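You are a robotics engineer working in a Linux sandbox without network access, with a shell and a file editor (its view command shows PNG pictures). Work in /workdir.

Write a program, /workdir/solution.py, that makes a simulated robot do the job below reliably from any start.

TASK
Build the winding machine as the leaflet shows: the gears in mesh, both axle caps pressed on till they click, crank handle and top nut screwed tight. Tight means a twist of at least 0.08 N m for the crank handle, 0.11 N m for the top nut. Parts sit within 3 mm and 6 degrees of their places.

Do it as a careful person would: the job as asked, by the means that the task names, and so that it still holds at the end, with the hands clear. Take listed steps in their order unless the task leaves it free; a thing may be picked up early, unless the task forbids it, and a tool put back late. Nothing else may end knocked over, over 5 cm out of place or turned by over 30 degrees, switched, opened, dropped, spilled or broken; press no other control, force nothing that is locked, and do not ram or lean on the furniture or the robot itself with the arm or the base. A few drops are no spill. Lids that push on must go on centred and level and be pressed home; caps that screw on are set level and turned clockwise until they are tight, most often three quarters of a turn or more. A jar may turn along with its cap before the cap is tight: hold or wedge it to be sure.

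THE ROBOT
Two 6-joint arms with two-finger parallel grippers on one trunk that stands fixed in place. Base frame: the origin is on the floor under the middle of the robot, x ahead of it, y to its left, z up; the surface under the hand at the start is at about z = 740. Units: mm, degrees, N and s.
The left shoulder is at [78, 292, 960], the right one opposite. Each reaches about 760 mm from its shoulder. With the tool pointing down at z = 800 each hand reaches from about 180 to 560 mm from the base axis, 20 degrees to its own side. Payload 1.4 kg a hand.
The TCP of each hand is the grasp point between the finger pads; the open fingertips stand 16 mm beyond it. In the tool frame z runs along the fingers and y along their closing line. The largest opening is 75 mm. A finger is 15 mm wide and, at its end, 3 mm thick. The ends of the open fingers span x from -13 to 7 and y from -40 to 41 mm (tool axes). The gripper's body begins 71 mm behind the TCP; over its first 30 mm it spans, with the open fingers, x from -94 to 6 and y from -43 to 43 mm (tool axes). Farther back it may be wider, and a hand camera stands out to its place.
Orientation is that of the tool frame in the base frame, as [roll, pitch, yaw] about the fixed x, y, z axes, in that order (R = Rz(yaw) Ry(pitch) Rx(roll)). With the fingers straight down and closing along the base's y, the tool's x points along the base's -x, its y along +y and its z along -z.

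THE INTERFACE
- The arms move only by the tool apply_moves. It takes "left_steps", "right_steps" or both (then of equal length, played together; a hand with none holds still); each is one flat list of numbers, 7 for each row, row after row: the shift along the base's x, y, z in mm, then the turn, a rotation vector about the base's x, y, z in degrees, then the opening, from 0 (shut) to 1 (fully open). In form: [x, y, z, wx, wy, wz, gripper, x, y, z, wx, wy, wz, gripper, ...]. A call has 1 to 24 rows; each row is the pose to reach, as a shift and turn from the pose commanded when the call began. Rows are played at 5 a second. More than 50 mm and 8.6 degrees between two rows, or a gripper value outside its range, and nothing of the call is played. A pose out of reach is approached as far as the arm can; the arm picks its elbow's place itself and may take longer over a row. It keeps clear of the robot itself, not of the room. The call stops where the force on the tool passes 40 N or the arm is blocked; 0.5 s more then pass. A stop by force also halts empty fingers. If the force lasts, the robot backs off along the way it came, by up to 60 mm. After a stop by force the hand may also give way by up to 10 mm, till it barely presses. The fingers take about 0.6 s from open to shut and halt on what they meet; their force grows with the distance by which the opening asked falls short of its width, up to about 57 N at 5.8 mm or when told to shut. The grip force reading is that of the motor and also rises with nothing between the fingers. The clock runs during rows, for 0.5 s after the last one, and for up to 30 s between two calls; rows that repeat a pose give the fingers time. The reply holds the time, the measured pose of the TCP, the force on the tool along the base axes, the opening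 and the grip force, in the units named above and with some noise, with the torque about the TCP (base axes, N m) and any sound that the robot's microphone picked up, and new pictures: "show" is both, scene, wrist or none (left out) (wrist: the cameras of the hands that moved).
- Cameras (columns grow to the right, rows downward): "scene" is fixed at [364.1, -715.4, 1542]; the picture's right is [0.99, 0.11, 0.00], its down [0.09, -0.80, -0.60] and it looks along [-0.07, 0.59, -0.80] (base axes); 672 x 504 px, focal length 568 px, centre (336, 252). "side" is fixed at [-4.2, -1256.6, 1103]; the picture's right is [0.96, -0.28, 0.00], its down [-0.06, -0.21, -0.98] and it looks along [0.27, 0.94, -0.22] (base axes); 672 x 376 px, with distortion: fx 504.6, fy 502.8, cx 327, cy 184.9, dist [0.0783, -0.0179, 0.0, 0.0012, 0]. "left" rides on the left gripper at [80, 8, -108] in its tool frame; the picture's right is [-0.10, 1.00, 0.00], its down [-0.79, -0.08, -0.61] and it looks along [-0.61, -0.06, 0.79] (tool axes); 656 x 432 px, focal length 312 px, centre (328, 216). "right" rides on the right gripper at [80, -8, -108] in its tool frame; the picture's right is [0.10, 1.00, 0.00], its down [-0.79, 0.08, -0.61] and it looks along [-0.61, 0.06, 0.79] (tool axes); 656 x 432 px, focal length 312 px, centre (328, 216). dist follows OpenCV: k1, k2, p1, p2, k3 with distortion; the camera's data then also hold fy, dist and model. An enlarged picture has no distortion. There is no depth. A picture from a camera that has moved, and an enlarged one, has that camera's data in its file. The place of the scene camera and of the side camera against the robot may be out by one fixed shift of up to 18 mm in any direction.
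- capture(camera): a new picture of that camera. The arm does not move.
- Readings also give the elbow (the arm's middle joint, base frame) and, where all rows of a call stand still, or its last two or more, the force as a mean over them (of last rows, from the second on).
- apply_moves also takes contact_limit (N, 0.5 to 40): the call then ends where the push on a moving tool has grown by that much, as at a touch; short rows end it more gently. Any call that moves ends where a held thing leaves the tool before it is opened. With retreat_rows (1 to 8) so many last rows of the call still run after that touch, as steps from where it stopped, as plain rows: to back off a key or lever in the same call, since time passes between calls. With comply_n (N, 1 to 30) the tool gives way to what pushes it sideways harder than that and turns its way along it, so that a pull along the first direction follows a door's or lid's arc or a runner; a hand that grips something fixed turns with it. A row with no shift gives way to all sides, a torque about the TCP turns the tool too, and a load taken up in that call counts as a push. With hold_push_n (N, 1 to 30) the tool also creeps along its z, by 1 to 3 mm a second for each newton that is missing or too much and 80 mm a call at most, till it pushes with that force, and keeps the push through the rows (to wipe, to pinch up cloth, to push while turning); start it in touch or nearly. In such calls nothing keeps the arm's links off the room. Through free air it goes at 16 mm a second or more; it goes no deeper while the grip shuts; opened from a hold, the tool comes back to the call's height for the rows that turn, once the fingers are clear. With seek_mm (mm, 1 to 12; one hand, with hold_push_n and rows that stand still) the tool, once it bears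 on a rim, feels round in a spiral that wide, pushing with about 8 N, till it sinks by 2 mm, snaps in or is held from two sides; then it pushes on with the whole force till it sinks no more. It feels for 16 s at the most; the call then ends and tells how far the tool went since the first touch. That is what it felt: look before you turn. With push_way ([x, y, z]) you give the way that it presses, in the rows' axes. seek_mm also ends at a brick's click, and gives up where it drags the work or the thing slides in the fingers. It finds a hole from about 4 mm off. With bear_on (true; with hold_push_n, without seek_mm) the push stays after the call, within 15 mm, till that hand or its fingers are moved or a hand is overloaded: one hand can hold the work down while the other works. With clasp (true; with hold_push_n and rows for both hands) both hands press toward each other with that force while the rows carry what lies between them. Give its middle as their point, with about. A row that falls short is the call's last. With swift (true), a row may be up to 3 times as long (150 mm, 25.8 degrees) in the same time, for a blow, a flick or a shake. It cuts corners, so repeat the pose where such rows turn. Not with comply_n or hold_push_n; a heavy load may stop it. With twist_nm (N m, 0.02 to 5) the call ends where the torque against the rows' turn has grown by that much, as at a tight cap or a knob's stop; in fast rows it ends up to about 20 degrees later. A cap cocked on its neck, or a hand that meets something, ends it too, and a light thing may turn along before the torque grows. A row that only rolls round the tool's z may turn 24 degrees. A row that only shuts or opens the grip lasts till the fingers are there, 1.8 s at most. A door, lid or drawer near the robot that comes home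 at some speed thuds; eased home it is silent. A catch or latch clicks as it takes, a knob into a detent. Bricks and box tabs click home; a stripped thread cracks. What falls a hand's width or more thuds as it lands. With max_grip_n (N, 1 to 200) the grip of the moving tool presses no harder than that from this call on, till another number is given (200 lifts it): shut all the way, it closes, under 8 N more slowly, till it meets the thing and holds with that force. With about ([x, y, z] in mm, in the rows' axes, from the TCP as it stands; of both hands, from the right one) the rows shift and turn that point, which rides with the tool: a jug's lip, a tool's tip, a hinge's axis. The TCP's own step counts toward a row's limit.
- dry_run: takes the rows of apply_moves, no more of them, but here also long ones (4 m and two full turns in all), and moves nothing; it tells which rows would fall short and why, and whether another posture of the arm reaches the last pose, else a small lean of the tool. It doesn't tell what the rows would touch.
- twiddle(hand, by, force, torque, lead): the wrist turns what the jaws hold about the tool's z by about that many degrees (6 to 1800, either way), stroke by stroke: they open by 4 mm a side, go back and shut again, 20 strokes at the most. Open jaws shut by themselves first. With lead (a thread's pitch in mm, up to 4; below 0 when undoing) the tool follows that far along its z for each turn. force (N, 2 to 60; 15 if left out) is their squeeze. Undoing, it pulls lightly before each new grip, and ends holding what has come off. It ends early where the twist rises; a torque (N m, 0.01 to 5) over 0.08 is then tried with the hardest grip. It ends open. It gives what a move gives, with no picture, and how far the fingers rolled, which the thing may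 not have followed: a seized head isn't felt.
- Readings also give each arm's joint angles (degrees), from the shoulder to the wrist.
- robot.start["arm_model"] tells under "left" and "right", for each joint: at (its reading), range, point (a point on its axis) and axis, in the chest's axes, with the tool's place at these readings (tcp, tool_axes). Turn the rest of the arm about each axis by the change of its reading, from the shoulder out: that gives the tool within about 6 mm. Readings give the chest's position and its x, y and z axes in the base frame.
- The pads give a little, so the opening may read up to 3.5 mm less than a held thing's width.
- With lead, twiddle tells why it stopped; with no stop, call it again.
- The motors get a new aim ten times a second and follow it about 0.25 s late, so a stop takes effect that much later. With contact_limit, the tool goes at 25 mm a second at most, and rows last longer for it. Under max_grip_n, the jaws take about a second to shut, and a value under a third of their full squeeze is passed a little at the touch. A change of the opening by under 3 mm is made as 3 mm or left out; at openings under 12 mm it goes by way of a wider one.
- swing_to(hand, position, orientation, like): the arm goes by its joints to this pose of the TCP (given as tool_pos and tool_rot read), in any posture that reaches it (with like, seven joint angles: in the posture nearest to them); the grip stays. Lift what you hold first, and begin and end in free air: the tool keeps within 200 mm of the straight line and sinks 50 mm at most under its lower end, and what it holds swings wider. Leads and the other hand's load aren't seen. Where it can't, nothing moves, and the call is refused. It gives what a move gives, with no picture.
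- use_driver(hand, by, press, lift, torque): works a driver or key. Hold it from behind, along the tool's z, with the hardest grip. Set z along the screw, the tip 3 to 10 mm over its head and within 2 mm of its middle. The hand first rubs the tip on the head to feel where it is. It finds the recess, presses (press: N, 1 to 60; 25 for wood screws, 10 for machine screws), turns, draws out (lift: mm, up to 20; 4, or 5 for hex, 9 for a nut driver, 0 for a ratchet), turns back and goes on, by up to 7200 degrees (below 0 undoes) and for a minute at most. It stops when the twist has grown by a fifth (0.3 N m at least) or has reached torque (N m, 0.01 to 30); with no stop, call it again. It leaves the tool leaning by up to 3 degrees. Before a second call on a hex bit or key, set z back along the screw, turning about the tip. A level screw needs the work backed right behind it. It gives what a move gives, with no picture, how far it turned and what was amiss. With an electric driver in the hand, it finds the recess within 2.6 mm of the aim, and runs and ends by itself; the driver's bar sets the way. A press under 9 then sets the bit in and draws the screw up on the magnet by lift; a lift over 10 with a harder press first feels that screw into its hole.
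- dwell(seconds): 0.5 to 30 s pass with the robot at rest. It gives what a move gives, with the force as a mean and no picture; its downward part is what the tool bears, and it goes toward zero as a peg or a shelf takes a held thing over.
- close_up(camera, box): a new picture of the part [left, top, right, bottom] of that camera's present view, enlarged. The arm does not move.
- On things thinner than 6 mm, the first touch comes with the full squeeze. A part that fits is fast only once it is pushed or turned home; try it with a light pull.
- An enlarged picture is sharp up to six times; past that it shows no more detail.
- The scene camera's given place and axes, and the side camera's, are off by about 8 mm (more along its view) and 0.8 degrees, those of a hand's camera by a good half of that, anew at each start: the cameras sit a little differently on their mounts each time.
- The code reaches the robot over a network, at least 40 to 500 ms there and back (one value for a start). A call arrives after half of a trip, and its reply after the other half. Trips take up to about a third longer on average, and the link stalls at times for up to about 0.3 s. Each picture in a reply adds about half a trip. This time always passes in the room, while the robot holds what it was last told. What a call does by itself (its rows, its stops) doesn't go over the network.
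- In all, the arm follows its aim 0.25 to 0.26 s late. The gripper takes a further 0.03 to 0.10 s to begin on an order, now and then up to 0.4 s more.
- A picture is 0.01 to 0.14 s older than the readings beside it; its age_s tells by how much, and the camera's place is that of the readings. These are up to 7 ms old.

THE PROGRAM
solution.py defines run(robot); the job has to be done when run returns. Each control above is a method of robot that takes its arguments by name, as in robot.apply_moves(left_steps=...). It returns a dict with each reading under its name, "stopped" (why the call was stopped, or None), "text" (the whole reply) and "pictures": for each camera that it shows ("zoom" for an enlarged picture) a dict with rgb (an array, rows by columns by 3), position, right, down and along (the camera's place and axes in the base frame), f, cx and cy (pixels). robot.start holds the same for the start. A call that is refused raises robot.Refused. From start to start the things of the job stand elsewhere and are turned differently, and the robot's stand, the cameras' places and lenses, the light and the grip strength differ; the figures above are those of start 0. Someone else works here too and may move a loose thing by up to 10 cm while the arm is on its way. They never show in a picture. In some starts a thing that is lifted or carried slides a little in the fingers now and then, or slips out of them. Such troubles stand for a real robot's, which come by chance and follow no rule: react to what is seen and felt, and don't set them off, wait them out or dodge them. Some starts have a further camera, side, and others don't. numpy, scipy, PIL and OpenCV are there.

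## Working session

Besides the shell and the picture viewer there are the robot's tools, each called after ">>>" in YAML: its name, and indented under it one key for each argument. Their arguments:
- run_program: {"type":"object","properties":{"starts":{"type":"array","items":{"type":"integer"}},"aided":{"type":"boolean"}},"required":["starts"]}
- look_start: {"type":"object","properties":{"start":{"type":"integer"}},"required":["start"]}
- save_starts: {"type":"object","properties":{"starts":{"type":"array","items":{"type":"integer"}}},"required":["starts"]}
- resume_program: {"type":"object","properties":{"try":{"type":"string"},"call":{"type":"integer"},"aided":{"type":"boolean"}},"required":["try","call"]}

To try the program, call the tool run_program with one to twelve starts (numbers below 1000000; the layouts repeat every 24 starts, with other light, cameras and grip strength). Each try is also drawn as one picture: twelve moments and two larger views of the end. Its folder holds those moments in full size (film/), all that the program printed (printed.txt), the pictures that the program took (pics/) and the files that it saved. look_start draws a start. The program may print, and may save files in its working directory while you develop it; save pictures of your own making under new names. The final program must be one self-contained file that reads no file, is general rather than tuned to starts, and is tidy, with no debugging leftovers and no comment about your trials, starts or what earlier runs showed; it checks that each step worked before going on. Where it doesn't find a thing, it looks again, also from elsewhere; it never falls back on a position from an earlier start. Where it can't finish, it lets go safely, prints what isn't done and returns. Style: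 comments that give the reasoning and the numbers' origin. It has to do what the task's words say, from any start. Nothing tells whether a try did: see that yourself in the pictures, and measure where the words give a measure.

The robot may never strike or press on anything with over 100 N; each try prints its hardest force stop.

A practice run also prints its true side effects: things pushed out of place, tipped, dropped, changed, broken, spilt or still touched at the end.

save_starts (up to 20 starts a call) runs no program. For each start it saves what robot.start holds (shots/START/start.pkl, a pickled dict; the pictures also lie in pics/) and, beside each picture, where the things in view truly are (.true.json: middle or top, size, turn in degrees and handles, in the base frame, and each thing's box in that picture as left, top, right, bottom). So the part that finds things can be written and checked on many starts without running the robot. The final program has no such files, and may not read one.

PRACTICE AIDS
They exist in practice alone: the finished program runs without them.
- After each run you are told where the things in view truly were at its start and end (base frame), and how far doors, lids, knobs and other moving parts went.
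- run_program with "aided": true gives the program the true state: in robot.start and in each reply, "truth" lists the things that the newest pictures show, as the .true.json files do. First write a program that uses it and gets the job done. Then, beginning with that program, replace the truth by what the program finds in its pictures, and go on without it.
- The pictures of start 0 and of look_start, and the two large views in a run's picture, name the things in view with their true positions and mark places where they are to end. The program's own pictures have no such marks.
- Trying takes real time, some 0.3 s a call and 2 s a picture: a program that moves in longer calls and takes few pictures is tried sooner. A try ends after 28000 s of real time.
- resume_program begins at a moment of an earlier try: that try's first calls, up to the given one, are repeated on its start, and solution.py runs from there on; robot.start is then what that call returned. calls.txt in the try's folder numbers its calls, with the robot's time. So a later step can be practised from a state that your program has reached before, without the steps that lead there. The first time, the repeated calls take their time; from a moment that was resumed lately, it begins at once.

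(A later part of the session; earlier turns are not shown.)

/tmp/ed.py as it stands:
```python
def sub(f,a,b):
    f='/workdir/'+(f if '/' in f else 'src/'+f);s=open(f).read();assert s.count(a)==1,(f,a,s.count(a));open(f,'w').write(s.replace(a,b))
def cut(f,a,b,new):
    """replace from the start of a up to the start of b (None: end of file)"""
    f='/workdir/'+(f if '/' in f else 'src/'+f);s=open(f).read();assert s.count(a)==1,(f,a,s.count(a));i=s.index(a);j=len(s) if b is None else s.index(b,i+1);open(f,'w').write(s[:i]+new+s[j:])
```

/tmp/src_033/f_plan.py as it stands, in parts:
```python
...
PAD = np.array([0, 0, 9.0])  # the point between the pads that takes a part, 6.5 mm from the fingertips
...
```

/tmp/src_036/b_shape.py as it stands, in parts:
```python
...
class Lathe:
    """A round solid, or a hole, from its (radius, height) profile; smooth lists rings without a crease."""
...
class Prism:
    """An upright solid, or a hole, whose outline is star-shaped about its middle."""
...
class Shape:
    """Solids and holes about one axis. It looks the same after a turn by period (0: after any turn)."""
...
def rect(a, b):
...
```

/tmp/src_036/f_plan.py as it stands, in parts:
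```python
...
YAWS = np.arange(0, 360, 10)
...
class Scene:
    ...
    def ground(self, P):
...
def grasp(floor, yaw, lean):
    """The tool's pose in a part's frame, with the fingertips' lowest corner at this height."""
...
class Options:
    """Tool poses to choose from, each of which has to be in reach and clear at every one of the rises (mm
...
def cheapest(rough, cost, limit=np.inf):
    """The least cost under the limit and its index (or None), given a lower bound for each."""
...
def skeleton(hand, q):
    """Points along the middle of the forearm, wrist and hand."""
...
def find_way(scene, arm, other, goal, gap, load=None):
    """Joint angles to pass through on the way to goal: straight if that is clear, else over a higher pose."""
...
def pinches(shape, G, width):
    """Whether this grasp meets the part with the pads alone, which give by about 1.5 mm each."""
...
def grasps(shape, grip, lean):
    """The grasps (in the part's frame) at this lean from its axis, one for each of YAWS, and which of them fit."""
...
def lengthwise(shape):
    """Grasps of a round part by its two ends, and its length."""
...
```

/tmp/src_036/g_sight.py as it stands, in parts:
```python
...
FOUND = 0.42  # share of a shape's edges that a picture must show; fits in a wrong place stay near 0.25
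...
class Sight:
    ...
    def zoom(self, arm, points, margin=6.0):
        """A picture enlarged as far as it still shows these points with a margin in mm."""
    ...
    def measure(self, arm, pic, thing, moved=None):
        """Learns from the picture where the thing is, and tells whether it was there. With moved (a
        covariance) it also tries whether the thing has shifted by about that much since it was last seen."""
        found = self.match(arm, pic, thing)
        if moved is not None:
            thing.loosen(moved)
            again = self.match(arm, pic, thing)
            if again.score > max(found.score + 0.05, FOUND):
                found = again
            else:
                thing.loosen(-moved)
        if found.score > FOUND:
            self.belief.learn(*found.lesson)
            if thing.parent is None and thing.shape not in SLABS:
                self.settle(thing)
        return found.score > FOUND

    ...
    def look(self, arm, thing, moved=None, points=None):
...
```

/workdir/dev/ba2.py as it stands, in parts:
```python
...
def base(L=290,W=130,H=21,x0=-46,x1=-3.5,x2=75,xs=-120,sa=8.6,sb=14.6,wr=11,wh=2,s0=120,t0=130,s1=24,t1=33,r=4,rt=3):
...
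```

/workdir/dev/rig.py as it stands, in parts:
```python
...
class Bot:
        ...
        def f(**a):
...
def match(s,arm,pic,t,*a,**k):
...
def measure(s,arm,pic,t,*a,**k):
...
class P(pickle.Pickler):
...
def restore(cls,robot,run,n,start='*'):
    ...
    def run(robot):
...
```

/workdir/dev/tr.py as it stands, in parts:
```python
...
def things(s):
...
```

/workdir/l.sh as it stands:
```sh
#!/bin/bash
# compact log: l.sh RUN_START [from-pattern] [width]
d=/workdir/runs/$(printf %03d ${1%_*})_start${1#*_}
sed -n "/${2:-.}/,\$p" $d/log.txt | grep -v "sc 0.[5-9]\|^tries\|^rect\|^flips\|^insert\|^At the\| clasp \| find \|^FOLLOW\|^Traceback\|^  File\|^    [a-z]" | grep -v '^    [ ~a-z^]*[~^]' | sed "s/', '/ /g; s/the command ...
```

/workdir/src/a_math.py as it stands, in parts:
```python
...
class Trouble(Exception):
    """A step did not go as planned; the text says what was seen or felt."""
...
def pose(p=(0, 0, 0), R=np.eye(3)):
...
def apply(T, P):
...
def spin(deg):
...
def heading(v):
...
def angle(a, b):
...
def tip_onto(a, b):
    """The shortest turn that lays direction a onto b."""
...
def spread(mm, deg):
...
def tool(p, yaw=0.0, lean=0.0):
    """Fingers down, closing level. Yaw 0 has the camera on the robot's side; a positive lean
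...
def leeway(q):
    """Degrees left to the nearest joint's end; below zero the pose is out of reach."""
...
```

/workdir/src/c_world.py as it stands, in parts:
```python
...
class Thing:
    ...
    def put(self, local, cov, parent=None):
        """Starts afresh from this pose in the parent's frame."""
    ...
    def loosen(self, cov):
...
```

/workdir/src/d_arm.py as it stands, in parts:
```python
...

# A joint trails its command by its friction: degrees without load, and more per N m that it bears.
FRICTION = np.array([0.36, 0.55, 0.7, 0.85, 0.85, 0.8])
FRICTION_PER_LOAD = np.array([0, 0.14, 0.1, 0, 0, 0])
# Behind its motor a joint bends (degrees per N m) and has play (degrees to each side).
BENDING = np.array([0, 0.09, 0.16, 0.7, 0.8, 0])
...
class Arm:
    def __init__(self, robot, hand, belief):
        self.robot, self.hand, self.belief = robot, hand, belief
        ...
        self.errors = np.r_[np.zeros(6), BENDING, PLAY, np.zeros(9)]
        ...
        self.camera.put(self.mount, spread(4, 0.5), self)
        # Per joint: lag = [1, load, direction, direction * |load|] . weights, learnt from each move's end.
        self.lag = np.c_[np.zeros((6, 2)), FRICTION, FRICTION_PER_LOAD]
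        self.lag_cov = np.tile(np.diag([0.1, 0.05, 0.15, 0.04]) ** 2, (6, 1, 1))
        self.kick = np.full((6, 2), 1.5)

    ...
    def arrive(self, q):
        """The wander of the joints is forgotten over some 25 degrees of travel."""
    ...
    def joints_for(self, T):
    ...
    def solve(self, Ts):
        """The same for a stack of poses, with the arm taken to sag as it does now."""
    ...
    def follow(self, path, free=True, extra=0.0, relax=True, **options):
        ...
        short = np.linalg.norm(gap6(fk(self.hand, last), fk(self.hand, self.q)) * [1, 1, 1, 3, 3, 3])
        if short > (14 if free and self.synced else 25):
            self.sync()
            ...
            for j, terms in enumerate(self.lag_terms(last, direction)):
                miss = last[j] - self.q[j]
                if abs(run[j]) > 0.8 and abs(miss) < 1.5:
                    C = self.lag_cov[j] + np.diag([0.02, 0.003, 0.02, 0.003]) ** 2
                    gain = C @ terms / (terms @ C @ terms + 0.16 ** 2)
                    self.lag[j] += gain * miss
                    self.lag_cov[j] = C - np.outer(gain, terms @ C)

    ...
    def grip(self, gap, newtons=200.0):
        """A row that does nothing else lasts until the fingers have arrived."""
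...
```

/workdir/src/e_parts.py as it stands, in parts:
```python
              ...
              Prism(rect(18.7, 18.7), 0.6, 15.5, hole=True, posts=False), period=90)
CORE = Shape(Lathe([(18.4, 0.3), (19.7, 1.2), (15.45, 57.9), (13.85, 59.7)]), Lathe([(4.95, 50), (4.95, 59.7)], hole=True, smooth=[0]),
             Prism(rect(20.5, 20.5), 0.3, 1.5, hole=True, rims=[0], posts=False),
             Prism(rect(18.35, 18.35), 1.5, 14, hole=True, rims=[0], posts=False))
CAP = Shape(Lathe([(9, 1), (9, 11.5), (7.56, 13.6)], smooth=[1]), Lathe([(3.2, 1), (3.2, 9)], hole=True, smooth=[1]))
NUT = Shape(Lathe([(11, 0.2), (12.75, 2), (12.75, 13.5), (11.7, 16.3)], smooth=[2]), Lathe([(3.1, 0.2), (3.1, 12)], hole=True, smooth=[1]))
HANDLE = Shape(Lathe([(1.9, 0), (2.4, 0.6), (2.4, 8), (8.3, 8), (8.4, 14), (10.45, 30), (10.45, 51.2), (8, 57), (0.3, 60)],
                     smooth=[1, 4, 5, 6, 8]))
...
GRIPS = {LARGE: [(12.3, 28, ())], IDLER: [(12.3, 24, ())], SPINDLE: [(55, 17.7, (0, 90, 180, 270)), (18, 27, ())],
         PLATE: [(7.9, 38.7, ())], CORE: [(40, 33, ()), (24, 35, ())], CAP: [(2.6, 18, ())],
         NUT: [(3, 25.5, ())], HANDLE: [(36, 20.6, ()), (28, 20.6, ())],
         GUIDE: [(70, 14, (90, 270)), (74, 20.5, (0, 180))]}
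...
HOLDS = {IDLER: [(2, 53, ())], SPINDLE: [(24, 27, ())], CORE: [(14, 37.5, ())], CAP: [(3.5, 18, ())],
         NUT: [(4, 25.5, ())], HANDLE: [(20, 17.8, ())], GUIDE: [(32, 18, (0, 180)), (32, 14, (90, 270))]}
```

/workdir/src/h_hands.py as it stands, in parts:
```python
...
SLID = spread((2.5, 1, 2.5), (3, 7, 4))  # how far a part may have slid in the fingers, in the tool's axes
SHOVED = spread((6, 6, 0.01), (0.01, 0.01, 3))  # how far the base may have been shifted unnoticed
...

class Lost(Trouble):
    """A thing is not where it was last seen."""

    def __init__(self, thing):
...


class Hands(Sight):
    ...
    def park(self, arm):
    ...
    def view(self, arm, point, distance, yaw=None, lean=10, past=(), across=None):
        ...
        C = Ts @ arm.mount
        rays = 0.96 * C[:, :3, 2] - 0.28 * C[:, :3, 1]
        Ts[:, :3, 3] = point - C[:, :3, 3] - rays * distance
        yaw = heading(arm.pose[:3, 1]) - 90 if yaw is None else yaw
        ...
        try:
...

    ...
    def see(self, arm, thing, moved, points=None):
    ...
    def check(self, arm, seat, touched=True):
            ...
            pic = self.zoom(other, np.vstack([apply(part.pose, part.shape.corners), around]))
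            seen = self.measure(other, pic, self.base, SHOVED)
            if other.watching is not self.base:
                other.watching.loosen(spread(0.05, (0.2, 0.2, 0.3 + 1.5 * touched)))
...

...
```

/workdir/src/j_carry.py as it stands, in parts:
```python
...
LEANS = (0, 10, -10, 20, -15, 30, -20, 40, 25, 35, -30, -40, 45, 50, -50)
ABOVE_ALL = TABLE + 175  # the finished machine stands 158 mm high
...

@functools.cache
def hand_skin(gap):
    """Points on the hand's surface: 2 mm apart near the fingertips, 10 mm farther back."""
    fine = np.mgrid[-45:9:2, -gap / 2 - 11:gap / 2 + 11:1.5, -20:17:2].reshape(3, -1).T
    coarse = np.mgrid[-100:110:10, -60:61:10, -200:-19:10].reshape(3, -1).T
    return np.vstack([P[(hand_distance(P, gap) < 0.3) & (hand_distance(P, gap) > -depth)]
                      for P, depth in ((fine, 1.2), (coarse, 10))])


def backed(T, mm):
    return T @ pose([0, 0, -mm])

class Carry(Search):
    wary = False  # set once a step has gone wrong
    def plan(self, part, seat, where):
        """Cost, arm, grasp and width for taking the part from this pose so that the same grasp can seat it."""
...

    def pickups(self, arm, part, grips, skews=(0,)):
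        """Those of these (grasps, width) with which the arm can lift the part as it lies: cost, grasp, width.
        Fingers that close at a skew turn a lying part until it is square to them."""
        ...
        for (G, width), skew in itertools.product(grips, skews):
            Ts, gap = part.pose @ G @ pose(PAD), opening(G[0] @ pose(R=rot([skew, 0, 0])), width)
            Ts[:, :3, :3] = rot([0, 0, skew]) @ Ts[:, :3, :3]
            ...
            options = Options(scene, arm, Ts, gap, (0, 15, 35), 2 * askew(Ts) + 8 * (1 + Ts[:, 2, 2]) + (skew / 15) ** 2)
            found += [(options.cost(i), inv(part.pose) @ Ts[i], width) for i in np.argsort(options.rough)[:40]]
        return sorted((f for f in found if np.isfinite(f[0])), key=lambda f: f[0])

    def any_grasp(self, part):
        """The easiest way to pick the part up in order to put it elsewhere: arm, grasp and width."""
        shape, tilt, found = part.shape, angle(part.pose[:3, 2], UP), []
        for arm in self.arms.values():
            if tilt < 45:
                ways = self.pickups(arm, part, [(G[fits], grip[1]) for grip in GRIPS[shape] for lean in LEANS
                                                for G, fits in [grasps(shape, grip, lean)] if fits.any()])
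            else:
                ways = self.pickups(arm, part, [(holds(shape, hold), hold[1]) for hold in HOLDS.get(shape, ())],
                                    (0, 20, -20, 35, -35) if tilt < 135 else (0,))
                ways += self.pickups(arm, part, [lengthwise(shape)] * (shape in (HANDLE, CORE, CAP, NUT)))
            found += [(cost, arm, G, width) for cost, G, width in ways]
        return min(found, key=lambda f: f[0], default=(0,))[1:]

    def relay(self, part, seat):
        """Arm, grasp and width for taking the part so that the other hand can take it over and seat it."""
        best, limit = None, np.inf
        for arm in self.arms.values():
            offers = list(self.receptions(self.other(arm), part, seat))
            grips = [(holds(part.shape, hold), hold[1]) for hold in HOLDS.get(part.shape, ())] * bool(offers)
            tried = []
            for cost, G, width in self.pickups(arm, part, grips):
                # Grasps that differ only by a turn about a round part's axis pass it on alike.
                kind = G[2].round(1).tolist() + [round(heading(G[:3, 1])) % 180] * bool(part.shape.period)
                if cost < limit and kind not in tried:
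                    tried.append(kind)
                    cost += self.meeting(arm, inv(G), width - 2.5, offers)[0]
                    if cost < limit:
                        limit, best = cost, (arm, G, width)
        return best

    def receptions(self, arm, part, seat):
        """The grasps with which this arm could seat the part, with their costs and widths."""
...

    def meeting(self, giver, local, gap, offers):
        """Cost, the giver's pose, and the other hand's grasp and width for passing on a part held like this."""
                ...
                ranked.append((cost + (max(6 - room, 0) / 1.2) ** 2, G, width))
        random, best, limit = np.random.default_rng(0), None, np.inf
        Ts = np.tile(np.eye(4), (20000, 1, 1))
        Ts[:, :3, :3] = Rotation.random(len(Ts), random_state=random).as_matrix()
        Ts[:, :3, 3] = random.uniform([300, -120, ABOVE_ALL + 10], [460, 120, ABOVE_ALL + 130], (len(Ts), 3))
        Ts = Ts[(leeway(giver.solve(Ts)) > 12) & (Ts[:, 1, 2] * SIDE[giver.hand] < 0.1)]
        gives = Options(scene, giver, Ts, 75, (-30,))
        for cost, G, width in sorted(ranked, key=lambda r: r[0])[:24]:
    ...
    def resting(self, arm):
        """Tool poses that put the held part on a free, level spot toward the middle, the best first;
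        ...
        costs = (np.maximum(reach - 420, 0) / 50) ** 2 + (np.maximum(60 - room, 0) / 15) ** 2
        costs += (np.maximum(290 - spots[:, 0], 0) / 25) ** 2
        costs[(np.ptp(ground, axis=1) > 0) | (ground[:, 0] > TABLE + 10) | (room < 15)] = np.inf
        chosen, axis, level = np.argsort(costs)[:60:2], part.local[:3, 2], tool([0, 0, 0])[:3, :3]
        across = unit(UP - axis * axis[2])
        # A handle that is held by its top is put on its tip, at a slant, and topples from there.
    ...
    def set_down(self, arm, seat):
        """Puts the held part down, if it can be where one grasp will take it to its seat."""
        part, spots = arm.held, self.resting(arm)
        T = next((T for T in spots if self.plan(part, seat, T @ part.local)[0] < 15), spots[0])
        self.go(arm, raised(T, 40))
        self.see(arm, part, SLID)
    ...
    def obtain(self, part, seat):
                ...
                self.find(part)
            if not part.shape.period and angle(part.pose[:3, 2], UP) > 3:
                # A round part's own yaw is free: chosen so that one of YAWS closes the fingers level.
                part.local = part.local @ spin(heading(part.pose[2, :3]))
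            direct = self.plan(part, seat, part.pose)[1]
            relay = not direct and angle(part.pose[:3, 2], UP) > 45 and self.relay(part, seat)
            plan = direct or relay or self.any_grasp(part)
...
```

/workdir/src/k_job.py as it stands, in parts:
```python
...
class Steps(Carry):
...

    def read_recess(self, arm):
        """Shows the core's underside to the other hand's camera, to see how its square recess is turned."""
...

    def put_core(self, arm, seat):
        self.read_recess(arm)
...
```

View /workdir/v/m.jpg

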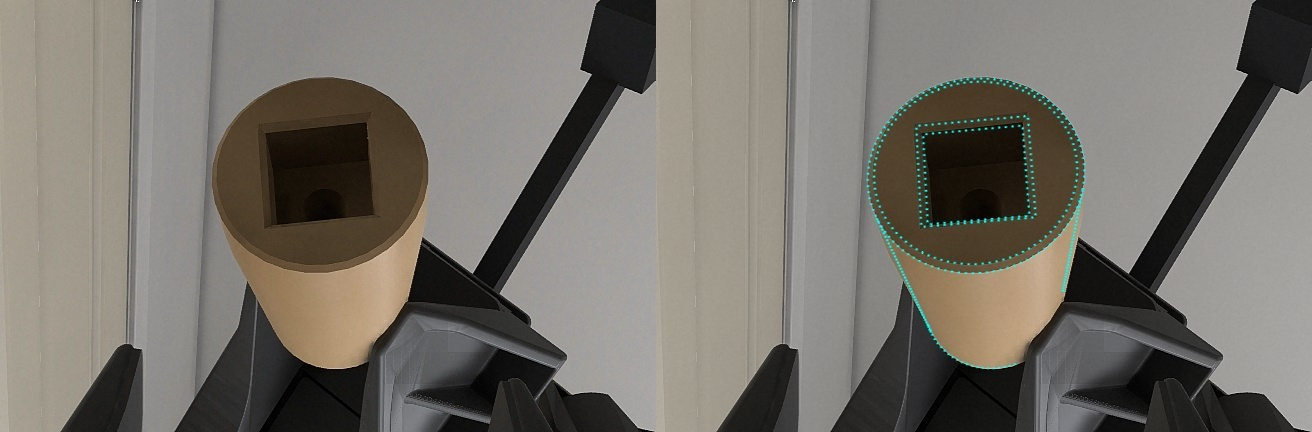

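```bash
cd /workdir; cp -r src /tmp/src_040; cat > /tmp/e1.py <<'E'
from ed import *
# 1 base shifts
sub('g_sight.py','''        if moved is not None:
            thing.loosen(moved)
            again = self.match(arm, pic, thing)
            if again.score > max(found.score + 0.05, FOUND):''','''        # Part of the base, seen from afar, fits nearly as well some millimetres along; that takes better proof.
        if moved is not None and not (thing is self.base and found.score > 0.7):
            thing.loosen(moved)
            again = self.match(arm, pic, thing)
            if again.score > max(found.score + (0.1 if thing is self.base else 0.05), FOUND):''')
sub('h_hands.py','''            seen = self.measure(other, pic, self.base, SHOVED)
''','''            seen = self.measure(other, pic, self.base) or self.look(other, self.base, SHOVED)
''')
# 2, 3 lag
sub('d_arm.py','''        if short > (14 if free and self.synced else 25):''','''        if short > 25:''')
sub('d_arm.py','''                miss = last[j] - self.q[j]
                if abs(run[j]) > 0.8 and abs(miss) < 1.5:
''','''                if abs(run[j]) > 0.8:
''')
sub('d_arm.py','''                    self.lag[j] += gain * miss
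''','''                    # An unnoticed touch must not pass for friction, hence the limits.
                    miss = np.clip(last[j] - self.q[j], -0.6, 0.6)
                    self.lag[j] = np.clip(self.lag[j] + gain * miss, LAG[j] - LAG_RANGE, LAG[j] + LAG_RANGE)
''')
sub('d_arm.py','''        # Per joint: lag = [1, load, direction, direction * |load|] . weights, learnt from each move's end.
        self.lag = np.c_[np.zeros((6, 2)), FRICTION, FRICTION_PER_LOAD]
''','''        self.lag = LAG.copy()
''')
sub('d_arm.py','''# A joint trails its command by its friction: degrees without load, and more per N m that it bears.
FRICTION = np.array([0.36, 0.55, 0.7, 0.85, 0.85, 0.8])
FRICTION_PER_LOAD = np.array([0, 0.14, 0.1, 0, 0, 0])
''','''# A joint trails its command by [1, load, direction, direction * |load|] . weights (degrees; load in N m).
# These are the weights that friction usually gives, and how far each move's end may teach them to differ.
LAG = np.c_[np.zeros((6, 2)), [0.36, 0.55, 0.7, 0.85, 0.85, 0.8], [0, 0.14, 0.1, 0, 0, 0]]
LAG_RANGE = np.array([0.4, 0.25, 0.45, 0.15])
''')
E
PYTHONPATH=/tmp python3 /tmp/e1.py; cat > /tmp/t2.py <<'E'
import sys;sys.path.insert(0,'/workdir/dev')
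from rig import *
class R: start={};Refused=Exception
import glob
for s in (0,1,2,3,4,6):
    n=sorted(int(f.split('cp')[-1][:-4]) for f in glob.glob(f'/workdir/runs/040_start{s}/cp*.pkl'))[4]
    w=restore(Job,R,40,n,s)
    for a in w.arms.values(): print(s,a.hand,(a.lag-LAG).T.round(2).tolist())
E
python3 /tmp/t2.py
```

```text
0 left [[-0.0, -0.03, -0.05, 0.01, 0.03, -0.0], [0.0, -0.02, -0.01, -0.03, -0.0, 0.0], [0.25, -0.02, -0.03, 0.15, 0.04, 0.39], [0.0, -0.0, -0.03, 0.03, 0.0, 0.0]]
0 right [[0.04, -0.13, -0.07, 0.11, 0.01, 0.02], [0.0, -0.02, -0.03, -0.09, -0.01, -0.0], [0.23, -0.26, -0.01, 0.22, 0.19, 0.1], [0.0, 0.02, -0.03, 0.0, 0.01, 0.0]]
1 left [[-0.03, 0.02, -0.12, -0.17, -0.18, -0.03], [0.0, -0.03, -0.0, 0.04, -0.02, 0.0], [0.31, -0.18, 0.08, 0.36, 0.08, 0.26], [0.0, 0.03, -0.04, 0.11, 0.01, -0.0]]
1 right [[0.0, -0.02, -0.06, -0.2, 0.01, -0.01], [0.0, -0.01, -0.07, 0.03, -0.01, -0.0], [0.23, -0.21, -0.07, 0.15, -0.01, 0.15], [0.0, 0.01, 0.06, 0.03, 0.01, -0.0]]
2 left [[-0.01, -0.0, -0.04, -0.09, 0.0, 0.07], [0.0, -0.02, -0.03, -0.05, -0.01, -0.0], [0.28, -0.06, -0.09, 0.26, 0.04, 0.23], [0.0, -0.0, -0.01, 0.03, 0.0, 0.0]]
2 right [[0.01, 0.11, 0.1, -0.18, -0.1, 0.09], [0.0, -0.06, -0.02, -0.02, -0.09, -0.0], [0.21, -0.06, -0.15, -0.12, 0.2, 0.08], [0.0, 0.01, -0.05, 0.05, 0.06, 0.0]]
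3 left [[-0.02, 0.01, -0.09, -0.09, -0.09, 0.04], [0.0, -0.03, -0.05, -0.01, -0.01, 0.0], [0.16, -0.23, -0.03, 0.24, 0.26, 0.13], [0.0, 0.02, 0.03, 0.04, 0.0, 0.0]]
3 right [[-0.02, 0.05, -0.01, -0.16, -0.03, 0.03], [0.0, -0.05, -0.0, -0.15, -0.03, 0.0], [0.21, -0.17, -0.06, 0.06, 0.22, 0.13], [0.0, 0.03, -0.0, 0.11, 0.02, -0.0]]
4 left [[-0.06, 0.04, -0.06, -0.1, -0.03, 0.02], [0.0, -0.03, -0.02, -0.06, -0.01, -0.0], [0.22, -0.18, 0.07, 0.27, 0.19, 0.38], [0.0, 0.01, -0.01, 0.02, 0.0, -0.0]]
4 right [[-0.0, -0.15, 0.02, -0.14, 0.03, 0.07], [0.0, -0.0, -0.06, -0.05, -0.01, -0.0], [0.25, -0.25, -0.08, 0.24, 0.11, 0.22], [0.0, 0.02, 0.0, 0.09, 0.0, -0.0]]
6 left [[0.04, 0.01, -0.08, -0.1, -0.08, -0.03], [0.0, -0.03, -0.02, 0.02, -0.03, -0.0], [0.12, -0.0, -0.1, 0.16, 0.26, 0.2], [0.0, -0.01, -0.03, 0.01, 0.02, -0.0]]
6 right [[-0.01, 0.05, 0.04, -0.12, -0.11, -0.0], [0.0, -0.04, -0.05, -0.06, -0.04, -0.0], [0.18, -0.17, 0.06, 0.05, 0.23, 0.15], [0.0, 0.04, -0.02, 0.03, 0.02, 0.0]]
```

```bash
cd /workdir; cat > /tmp/e2.py <<'E'
from ed import *
sub('d_arm.py','[0.36, 0.55, 0.7, 0.85, 0.85, 0.8]','[0.58, 0.42, 0.67, 1.0, 0.98, 1.0]')
sub('e_parts.py','''CORE = Shape(Lathe([(18.4, 0.3), (19.7, 1.2), (15.45, 57.9), (13.85, 59.7)]), Lathe([(4.95, 50), (4.95, 59.7)], hole=True, smooth=[0]),
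             Prism(rect(20.5, 20.5), 0.3, 1.5, hole=True, rims=[0], posts=False),
             Prism(rect(18.35, 18.35), 1.5, 14, hole=True, rims=[0], posts=False))''','''CORE = Shape(Lathe([(18.4, 0.3), (19.7, 1.2), (15.45, 57.9), (13.85, 59.7)], smooth=[0]),
             Lathe([(4.95, 50), (4.95, 59.7)], hole=True, smooth=[0]), Prism(rect(20.5, 20.5), 0.3, 1.5, hole=True, rims=[], posts=False),
             Prism(rect(18.35, 18.35), 1.5, 14, hole=True, rims=[0], posts=False))''')
sub('j_carry.py','''        random, best, limit = np.random.default_rng(0), None, np.inf
        Ts = np.tile(np.eye(4), (20000, 1, 1))
        Ts[:, :3, :3] = Rotation.random(len(Ts), random_state=random).as_matrix()
        Ts[:, :3, 3] = random.uniform([300, -120, ABOVE_ALL + 10], [460, 120, ABOVE_ALL + 130], (len(Ts), 3))
        Ts = Ts[(leeway(giver.solve(Ts)) > 12) & (Ts[:, 1, 2] * SIDE[giver.hand] < 0.1)]
''','''        Ts, best, limit = self.midair(giver), None, np.inf
''')
sub('j_carry.py','''    def meeting(self, giver''','''    def midair(self, arm):
        """Tool poses of all kinds in the free space between the two arms."""
        Ts = np.tile(np.eye(4), (20000, 1, 1))
        Ts[:, :3, :3] = Rotation.random(len(Ts), random_state=0).as_matrix()
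        Ts[:, :3, 3] = np.random.default_rng(0).uniform([300, -120, ABOVE_ALL + 10], [460, 120, ABOVE_ALL + 130], (len(Ts), 3))
        return Ts[(leeway(arm.solve(Ts)) > 12) & (Ts[:, 1, 2] * SIDE[arm.hand] < 0.1)]

    def meeting(self, giver''')
cut('k_job.py','    def read_recess(self, arm):','    def put_core','''    def show_underside(self, arm):
        """Brings both hands where the other one's camera faces the held part's foot, 200 mm away."""
        part, other, scene = arm.held, self.other(arm), self.scene()
        ray, eye = other.mount[:3, :3] @ OVER_FINGERS, other.mount[:3, 3]
        facing = pose(R=tip_onto(ray, UP)) @ pose(-eye - 200 * ray)
        views = np.array([spin(side) @ pose(R=rot([tilt, 0, 0])) @ spin(roll) @ facing
                          for tilt in (10, 25) for side in YAWS[::6] for roll in YAWS[::3]])
        Ts = pose([0, 50 * SIDE[arm.hand], 30]) @ self.midair(arm)[:500]
        shows = Options(scene, arm, Ts, 75, (-30,), 3 * (1 + Ts[:, 2, 2]))
        looks = Options(scene, other, ((Ts @ part.local)[:, None] @ views).reshape(-1, 4, 4), 75, (-30,))

        def cost(n):
            i = n // len(views)
            a, b = skeleton(arm.hand, arm.solve(Ts[i])), skeleton(other.hand, other.solve(looks.Ts[n]))
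            return shows.cost(i) + looks.cost(n) if np.linalg.norm(a[:, None] - b, axis=2).min() > 85 else np.inf

        n = cheapest(np.repeat(shows.rough, len(views)) + looks.rough, cost)[1]
        if n is None:
            raise Trouble(f"the underside of the {part.name} can't be shown in this grasp")
        self.go(arm, Ts[n // len(views)])
        self.see(arm, part, SLID)
        self.go(other, looks.Ts[n])

    def read_recess(self, arm):
        """The core is round outside; how its square recess is turned shows only from below."""
        part, other = arm.held, self.other(arm)
        self.show_underside(arm)
        pic, local, tries = self.zoom(other, apply(part.pose, CORE.corners), 15), part.local, []
        for yaw in range(0, 90, 10):
            part.put(local @ spin(yaw), spread(0.5, 4), arm)
            tries.append((self.match(other, pic, part).score, part.local))
        print('recess', np.round([t[0] for t in tries], 2))
        score, part.local = max(tries, key=lambda t: t[0])
        if score < min(t[0] for t in tries) + 0.05 or not self.measure(other, pic, part):
            raise Trouble("the core's recess is not to be seen")
        self.park(other)

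''')
sub('h_hands.py','''        rays = 0.96 * C[:, :3, 2] - 0.28 * C[:, :3, 1]
''','''        rays = C[:, :3, :3] @ OVER_FINGERS
''')
sub('h_hands.py','''

class Lost(''','''OVER_FINGERS = np.array([0, -0.28, 0.96])  # a camera's line of sight that passes well over the fingertips


class Lost(''')
E
PYTHONPATH=/tmp python3 /tmp/e2.py; cat > /tmp/t3.py <<'E'
import sys;sys.path.insert(0,'/workdir/dev')
from rig import *
class R: start={};Refused=Exception
for s,n in ((0,413),(2,475),(6,482),(3,487)):
    w=restore(Job,R,40,n,s)
    part=w.things['winding core'];part.shape=CORE
    name,seat,_,_=w.steps[6]
    c,(arm,G,width)=w.plan(part,seat,part.pose)
    for hand in ('left','right'):
      for lean in (0,20,-20,40):
        arm=w.arms[hand];G=grasp(40,0,lean)
        part.parent=arm;part.local=inv(G);arm.held=part
        def go(a,T):
            q=a.joints_for(T);way=find_way(w.scene(),a,w.other(a),q,a.gap,a.held and (a.held.shape,a.held.local));a.arrive(q);print('   ',a.hand,len(way),q.round(0),T[:3,3].round(0),T[:3,2].round(1),end='')
        w.go=go;w.see=lambda *a:0
        for a in w.arms.values(): a.arrive(a.joints_for(tool([270, 400 * SIDE[a.hand], 970])))
        t=time.time()
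        try: w.show_underside(arm)
        except Trouble as e: pass
        print(f' {s} {hand} {lean} {time.time()-t:.1f}s')
        arm.held=None
    if s==2: break
E
python3 /tmp/t3.py
```

```text
    left 1 [ 11.  17.  94.  55.  39. -11.] [384. 112. 985.] [-0.  -0.8 -0.6]    right 1 [ 25.   9. 139. -48.  35.   5.] [367.  -6. 966.] [ 0.2  1.  -0.1] 0 left 0 2.0s
    left 1 [ 8.  1. 94. 54. 49. 23.] [ 378.  135. 1074.] [ 0.2 -0.7 -0.7]    right 1 [ 27.   3. 129. -38.  33.   3.] [ 366.   18. 1046.] [ 0.1  1.  -0. ] 0 left 20 1.9s
    left 1 [ 39.  -8.  99.  56.  78. -37.] [ 313.   94. 1047.] [ 0.2 -0.5 -0.8]    right 1 [ 22.  -3. 141. -41.  21.  -6.] [ 326.  -23. 1019.] [ 0.  1. -0.] 0 left -20 1.9s
    left 1 [10. 18. 77. 65. 67. 34.] [ 432.  150. 1026.] [ 0.2 -0.4 -0.9]    right 3 [ 57.   7. 141. -56. 103.  -3.] [353.  68. 995.] [ 0.7  0.7 -0. ] 0 left 40 2.8s
    right 1 [11. 14. 94. 72. 39. 34.] [ 326.  -99. 1037.] [-0.1  0.8 -0.6]    left 1 [ 28. -10. 147. -44.  31. -14.] [ 315.   20. 1012.] [ 0.  -1.  -0.1] 0 right 0 2.0s
    right 1 [12. 29. 71. 61. 48. 38.] [ 446.  -79. 1022.] [ 0.1  0.7 -0.7]    left 1 [ 20.   7. 137. -51.  33. -15.] [417.  37. 995.] [ 0.2 -1.  -0.1] 0 right 20 1.9s
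    right 1 [  7.  12.  85.  63.  51. -32.] [ 413. -169. 1027.] [ 0.2  0.6 -0.7]    left 1 [ 28.  21. 117. -48.  30.  -5.] [ 431.  -48. 1006.] [ 0. -1. -0.] 0 right -20 1.9s
    right 1 [ 4.  2. 93. 66. 61. 41.] [ 365. -170. 1059.] [ 0.3  0.5 -0.8]    left 1 [ 39.   0. 137. -48.  50.   2.] [ 337.  -55. 1030.] [ 0.2 -1.  -0. ] 0 right 40 1.9s
    left 1 [ 11.  20.  91.  58.  39. -12.] [384. 112. 985.] [-0.  -0.8 -0.6]    right 1 [ 26.   9. 139. -48.  39.   1.] [368.  -6. 966.] [ 0.2  1.  -0.1] 2 left 0 1.9s
    left 1 [ 8.  3. 92. 56. 49. 22.] [ 378.  135. 1074.] [ 0.2 -0.7 -0.7]    right 1 [ 29.   3. 129. -38.  37.  -2.] [ 367.   18. 1046.] [ 0.1  1.  -0.1] 2 left 20 1.8s
    left 1 [ 38.  -7.  98.  58.  78. -39.] [ 313.   94. 1047.] [ 0.2 -0.5 -0.8]    right 1 [ 24.  -3. 141. -42.  26. -10.] [ 327.  -23. 1019.] [ 0.   1.  -0.1] 2 left -20 1.9s
    left 1 [10. 20. 75. 67. 68. 33.] [ 432.  150. 1026.] [ 0.2 -0.4 -0.9]    right 3 [ 58.   7. 139. -56. 107.  -7.] [353.  67. 995.] [ 0.7  0.7 -0. ] 2 left 40 2.7s
    right 1 [16. 22. 98. 61. 40. 18.] [329. -86. 967.] [-0.2  0.7 -0.6]    left 1 [ 23.   5. 150. -53.  28.   3.] [313.  32. 948.] [ 0.1 -1.  -0.1] 2 right 0 1.9s
    right 1 [14. 28. 72. 59. 51. 36.] [ 446.  -79. 1022.] [ 0.1  0.7 -0.7]    left 1 [ 30.  -1. 148. -55.  65.   0.] [392.  26. 995.] [ 0.6 -0.8 -0. ] 2 right 20 1.9s
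    right 1 [  9.  11.  86.  61.  54. -34.] [ 413. -169. 1027.] [ 0.2  0.6 -0.7]    left 1 [ 27.  22. 115. -45.  30.  -6.] [ 430.  -48. 1007.] [ 0. -1. -0.] 2 right -20 1.9s
    right 1 [ 6.  1. 93. 64. 64. 39.] [ 365. -170. 1059.] [ 0.3  0.5 -0.8]    left 1 [ 38.   2. 135. -46.  49.   2.] [ 337.  -55. 1031.] [ 0.2 -1.  -0. ] 2 right 40 1.8s
```

```bash
cd /workdir; PYTHONPATH=/tmp python3 - <<'E'
from ed import *
sub('k_job.py','200 * ray','225 * ray');sub('k_job.py','foot, 200 mm','foot, 225 mm');sub('k_job.py','.min() > 85 else','.min() > 105 else')
E
./l.sh 40_3 "===== crank" 150 | grep -v " sc " | head -70; cat dev/feas.py | head -30
```

```text
===== crank handle
 765 take right crank handle 60.0 -> 1.00
 777 set_down right -> 
 799 take right crank handle 60.0 -> 1.00
 808 set_down right -> 
 830 take right crank handle 60.0 -> 1.00
 839 set_down right -> 
 861 take right crank handle 60.0 -> 1.00
 870 set_down right -> 
 892 take right crank handle 60.0 -> 1.00
 901 set_down right -> 
TROUBLE 907 there is no clear way for the left arm ['build:84 obtain:211 take:89 go:27 find_way:168']
 940 take right crank handle 60.0 -> 1.00
 949 set_down right -> 
 968 take left crank handle 17.8 -> 1.00
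 986 hand_over left 20.6 -> 
 991 bring right 40.0 -> 
rose 1.6816646746196966
 1016 leave right 35.0 -> 4.86
stroke right 160 0.00011459665254114654
turned 160 30.0 1.9/2:0.06 2.0/3:0.11 2.5/3:0.09 1.6/2:0.07 1.3/1:0.07 1.3/1:0.06 1.3/1:0.06 0.4/0:0.06
turned 320 29.8 2.0/2:0.06 2.1/2:0.04 2.4/2:0.06 1.2/1:0.08 0.7/1:0.07 1.3/1:0.09 2.3/2:0.02 1.8/2:0.06
turned 480 29.3 2.0/2:0.07 2.4/2:0.08 2.4/2:0.06 1.6/2:0.10 1.3/1:0.06 0.6/1:0.08 0.3/1:0.06 -0.6/1:0.05
turned 640 28.9 2.7/3:0.05 2.8/3:0.05 2.9/3:0.06 1.8/2:0.10 2.0/2:0.08 1.8/2:0.04 0.8/1:0.05 2.1/2:0.07
stroke right 160 0.00011459665254114654
turned 800 29.0 0.6/1:0.05 1.8/2:0.03 2.0/3:0.08 2.3/3:0.06 2.1/3:0.06 2.3/3:0.06 2.4/3:0.06 2.4/3:0.07
turned 960 28.4 1.3/2:0.04 2.4/3:0.09 2.8/3:0.04 3.3/4:0.04 1.7/2:0.05 2.3/2:0.09 1.7/2:0.09 1.1/1:0.04
turned 1120 28.1 0.6/1:0.08 1.1/2:0.07 1.4/2:0.06 1.3/2:0.07 -0.1/2:0.05 0.4/1:0.04 0.3/2:0.10 0.3/1:0.09
turned 1280 27.4 1.8/2:0.05 2.2/2:0.03 1.8/2:0.01 2.4/2:0.04 0.6/1:0.06 1.4/1:0.08 1.2/1:0.09 1.2/1:0.06
turned 1440 27.0 1.8/2:0.07 2.1/2:0.09 2.5/3:0.06 2.6/3:0.06 0.5/1:0.09 1.9/2:0.07 6.3/6:0.12 10.8/11:0.14
   TRUE crank handle: in base [ 75.65 -38.85] foot 5.0 top 65.0 yaw 103.0 tilt 0 base [394.0, -104.0] -14.0 0
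== checkpoint 1153  t=2340 real=2707 cpu=414
===== yarn guide
 1171 take left yarn guide 14.0 -> 1.00
 1177 bring left 35.0 -> 
 1193 lower left 8.0 180.0 2.5 0.0 -> 6.92
 1193 enter left 15.0 7.0 180.0 -> 
 1196 lower left -1.0 180.0 -> -0.59
 1200 leave left 50.0 -> -0.29
   TRUE yarn guide: in base [-119.81    1.05] foot -14.0 top 95.0 yaw -1.0 tilt 0 base [394.0, -104.0] -14.0 0
== checkpoint 1200  t=2420 real=2801 cpu=428
"""offline: which parts have a direct plan / hand-over in each layout (truth seeded)"""
import sys;sys.path.insert(0,'/workdir/dev')
from rig import *
from tr import things
HD=[-88,108,-99,-153,-19,-132,-121,158,-90,181,20,-5,-65,75,-94,-37,-141,126,-139,-50]
class R: pass
def world(s):
    r=R();r.start=pickle.load(open(f'/workdir/shots/{s}/start.pkl','rb'));w=Job(r);tr=things(s);rnd=np.random.default_rng(s)
    for k,t in tr.items():
        n=NAMES.get(k,k)
        if n in KIT:
            seed(w,n,t);p=w.things[n]
            if t['tilt']>3:
                # lean away from the nearest board's middle
                b=min([tr[b] for b in tr if 'board' in b],key=lambda b:np.linalg.norm(np.subtract(b['centre'],t['centre'])))
                d=rot([0,0,-b['yaw']])@np.subtract(t['centre'],b['centre']);e=np.abs(d[:2])-[110,140];d=np.eye(3)[e.argmax()]*np.sign(d[e.argmax()])
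                a=heading(d)+b['yaw'] if t['tilt']<45 else HD[s] if 'handle' in n else 0
                Rm=rot([0,0,a])@rot([0,t['tilt'],0]);p.local=pose(t['centre']-Rm@p.shape.mid,Rm)
    l=tr.get('machine leaflet');x=l['centre'][0] if l else tr['gear board']['centre'][0]+270
    w.leaflet=pose([x-96,l['centre'][1] if l else -50,740],rot([0,27,0]))
    for a in w.arms.values(): a.arrive(a.joints_for(tool([270,400*SIDE[a.hand],970])))
    return w
def put_in(w,part,seat,T=None):
    part.put(inv(w.base.pose)@(seat() if T is None else T),spread(.1,.1),w.base)
if __name__=='__main__':
  for s in map(int,sys.argv[1:]):
    w=world(s);out=[]
    for name,seat,put,fasten in w.steps:
        part=w.things[name];c=time.time()
        if not part.known: out.append('?');put_in(w,part,seat);continue
```

```bash
cd /workdir; cat > /tmp/t4.py <<'E'
import sys;sys.path.insert(0,'/workdir/dev')
from rig import *
class R: start={};Refused=Exception
w=restore(Job,R,40,743,3)
for a in w.arms.values(): a.arrive(a.joints_for(tool([270, 400 * SIDE[a.hand], 970])))
part=w.things['crank handle'];name,seat,_,_=w.steps[8]
print(part.mid,heading(part.pose[:,2]),angle(part.pose[:3,2],UP),w.base.mid,seat()[:3,3])
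for a in w.arms.values(): print(a.hand,len(list(w.receptions(a,part,seat))))
L=pickle.load(open('/workdir/runs/040_start3/log.pkl','rb'))
for e in L:
    if e['name']=='crank handle' and not e['held'] and e['n']<970: print(e['n'],e['hand'][0],e['W'][:3,3].round(0),round(heading(e['W'][:,2])),end=' | ')
print()
for x,y in ((300,-250),(400,-250),(300,80),(400,80),(300,200),(400,200)):
  out=[]
  for h in range(0,360,45):
    Rm=rot([0,0,h])@rot([0,87,0]);part.local=pose(np.array([x,y,w.scene(part).ground(np.array([[x,y,0.]]))[0]+10.4])-Rm@part.shape.mid,Rm)
    part.local = part.local @ spin(heading(part.pose[2, :3]))
    t=time.time();r=w.relay(part,seat);out.append(f"{h}:{r[0].hand[0] if r else '-'}({time.time()-t:.0f}s)")
  print(x,y,*out,flush=True)
E
python3 /tmp/t4.py
```

```text
[ 516.31 -537.39  751.57] -153.68415124303348 88.33862127937788 [ 391.98 -101.48  815.67] [ 478.7  -156.01  764.99]
left 0
right 720
50 r [ 542. -525.  751.] -154 | 749 r [ 542. -526.  750.] -154 | 752 r [ 542. -525.  750.] -154 | 755 r [ 542. -525.  750.] -154 | 757 r [ 542. -525.  749.] -154 | 782 l [274.  46. 751.] -31 | 788 r [274.  46. 751.] -31 | 791 r [274.  46. 751.] -31 | 793 r [274.  46. 751.] -31 | 813 l [275.  49. 751.] -30 | 819 r [274.  49. 751.] -30 | 822 r [274.  49. 751.] -30 | 824 r [274.  49. 751.] -30 | 844 l [275.  47. 751.] -30 | 850 r [275.  47. 751.] -30 | 853 r [275.  47. 751.] -30 | 855 r [275.  47. 751.] -30 | 875 l [275.  49. 750.] -30 | 881 r [275.  49. 751.] -30 | 884 r [275.  49. 751.] -30 | 886 r [275.  49. 751.] -30 | 906 l [276.  50. 750.] -30 | 923 l [276.  50. 750.] -30 | 929 r [275.  50. 751.] -30 | 932 r [275.  50. 751.] -30 | 934 r [275.  50. 751.] -30 | 954 l [276.  46. 750.] -30 | 957 l [276.  46. 750.] -30 | 960 l [276.  46. 750.] -30 | 962 l [276.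  46. 750.] -30 | 
300 -250 0:-(1s) 45:-(1s) 90:-(1s) 135:l(8s) 180:-(1s) 225:-(1s) 270:-(1s) 315:l(4s)
400 -250 0:-(1s) 45:-(1s) 90:-(1s) 135:-(1s) 180:-(1s) 225:-(1s) 270:-(1s) 315:l(4s)
300 80 0:-(1s) 45:l(8s) 90:l(8s) 135:l(8s) 180:l(8s) 225:l(8s) 270:l(7s) 315:l(7s)
400 80 0:l(7s) 45:l(10s) 90:l(8s) 135:l(8s) 180:l(8s) 225:l(7s) 270:l(7s) 315:l(7s)
300 200 0:-(1s) 45:l(5s) 90:l(7s) 135:l(7s) 180:l(7s) 225:l(5s) 270:l(10s) 315:l(8s)
400 200 0:l(8s) 45:l(7s) 90:l(5s) 135:l(6s) 180:l(5s) 225:l(10s) 270:l(11s) 315:l(5s)
```

```bash
cd /workdir; cat > /tmp/e3.py <<'E'
from ed import *
f='j_carry.py'
sub(f,'''class Carry(Search):''','''def levelled(shape, T):
    """A round part's own yaw is free: it is chosen so that one of YAWS closes the fingers level."""
    return T if shape.period or angle(T[:3, 2], UP) < 3 else T @ spin(heading(T[2, :3]))


class Carry(Search):''')
sub(f,'def pickups(self, arm, part, grips, skews=(0,)):','def pickups(self, arm, part, where, grips, skews=(0,)):')
sub(f,'lift the part as it lies: cost','lift the part from there: cost')
sub(f,'Ts, gap = part.pose @ G @ pose(PAD)','Ts, gap = where @ G @ pose(PAD)')
sub(f,'found += [(options.cost(i), inv(part.pose) @ Ts[i], width)','found += [(options.cost(i), inv(where) @ Ts[i], width)')
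cut(f,'    def any_grasp','    def receptions','''    def any_grasp(self, part):
        """The easiest way to pick the part up in order to put it elsewhere: arm, grasp and width."""
        shape, tilt, found = part.shape, angle(part.pose[:3, 2], UP), []
        for arm in self.arms.values():
            pickups = functools.partial(self.pickups, arm, part, part.pose)
            if tilt < 45:
                ways = pickups([(G[fits], grip[1]) for grip in GRIPS[shape] for lean in LEANS
                                for G, fits in [grasps(shape, grip, lean)] if fits.any()])
            else:
                ways = pickups(side_grips(shape), (0, 20, -20, 35, -35) if tilt < 135 else (0,))
                ways += pickups([lengthwise(shape)] * (shape in (HANDLE, CORE, CAP, NUT)))
            found += [(cost, arm, G, width) for cost, G, width in ways]
        return min(found, key=lambda f: f[0], default=(0,))[1:]

    def relay(self, part, seat, where):
        """Cost, arm, grasp and width for taking the part so that the other hand can take it over and seat it."""
        best, limit = None, np.inf
        for arm in self.arms.values():
            ways, tried = self.pickups(arm, part, where, side_grips(part.shape)), []
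            offers = ways and list(self.receptions(self.other(arm), part, seat))
            for cost, G, width in ways:
                # Grasps that differ only by a turn about a round part's axis pass it on alike.
                kind = G[2].round(1).tolist() + [round(heading(G[:3, 1])) % 180] * bool(part.shape.period)
                if offers and cost < limit and kind not in tried:
                    tried.append(kind)
                    cost += self.meeting(arm, inv(G), width - 2.5, offers)[0]
                    if cost < limit:
                        limit, best = cost, (arm, G, width)
        return limit, best

''')
sub('f_plan.py','''@functools.cache
def holds(shape, hold):
    """Those that fit of the grasps from all sides and from below."""
    height, width, flats = hold
    G = np.array([[tool([0, 0, height], yaw, lean) @ pose(-PAD) for yaw in flats or YAWS]
                  for lean in range(30, 331, 10)])
    return np.vstack([row for row in G if pinches(shape, row[0], width)])
''','''@functools.cache
def side_grips(shape):
    """For each of the part's HOLDS, the grasps from all sides and from below that fit, and the width."""
    grips = []
    for height, width, flats in HOLDS.get(shape, ()):
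        G = np.array([[tool([0, 0, height], yaw, lean) @ pose(-PAD) for yaw in flats or YAWS]
                      for lean in range(30, 331, 10)])
        grips.append((np.vstack([row for row in G if pinches(shape, row[0], width)]), width))
    return grips
''')
sub(f,'''        costs += (np.maximum(290 - spots[:, 0], 0) / 25) ** 2
''','''        costs += (np.maximum(330 - spots[:, 0], 0) / 30) ** 2
''')
sub(f,'''        chosen, axis, level = np.argsort(costs)[:60:2], part.local[:3, 2], tool([0, 0, 0])[:3, :3]
''','''        chosen, axis, level = [], part.local[:3, 2], tool([0, 0, 0])[:3, :3]
        for i in np.argsort(costs)[:300]:
            if len(chosen) < 16 and np.linalg.norm(spots[chosen] - spots[i], axis=1).min(initial=99) > 45:
                chosen.append(i)
''')
sub(f,'''        """Puts the held part down, if it can be where one grasp will take it to its seat."""
        part, spots = arm.held, self.resting(arm)
        T = next((T for T in spots if self.plan(part, seat, T @ part.local)[0] < 15), spots[0])
''','''        """Puts the held part down where it will be easiest to take it on to its seat."""
        part, costs, spots = arm.held, [], self.resting(arm)
        for T in spots[:24]:
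            where = levelled(part.shape, T @ part.local)
            upright = angle(where[:3, 2], UP) < 45
            costs.append((self.plan if upright else self.relay)(part, seat, where)[0])
            if min(costs) < 8 + 10 * (not upright) + len(costs):
                break
        T = spots[np.argmin(costs)]
        print('spots', np.round(costs, 1), T[:3, 3])
''')
sub(f,'''            if not part.shape.period and angle(part.pose[:3, 2], UP) > 3:
                # A round part's own yaw is free: chosen so that one of YAWS closes the fingers level.
                part.local = part.local @ spin(heading(part.pose[2, :3]))
''','''                part.local = levelled(part.shape, part.local)
''')
sub(f,'> 45 and self.relay(part, seat)','> 45 and self.relay(part, seat, part.pose)[1]')
E
PYTHONPATH=/tmp python3 /tmp/e3.py; grep -n "holds(" src/*.py dev/*.py; cat > /tmp/t4.py <<'E'
import sys;sys.path.insert(0,'/workdir/dev')
from rig import *
class R: start={};Refused=Exception
w=restore(Job,R,40,743,3)
for a in w.arms.values(): a.arrive(a.joints_for(tool([270, 400 * SIDE[a.hand], 970])))
part=w.things['crank handle'];name,seat,_,_=w.steps[8]
part.local=levelled(part.shape,part.local)
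arm,G,width=w.any_grasp(part)
part.parent=arm;part.local=inv(G);arm.held=part;arm.gap=58
class E(Exception):pass
def go(*a): raise E
w.go=go
t=time.time()
try: w.set_down(arm,seat)
except E: pass
print(time.time()-t)
E
python3 /tmp/t4.py
```

```text
spots [2.1] [330.64  36.31 758.91]
14.703411340713501
```

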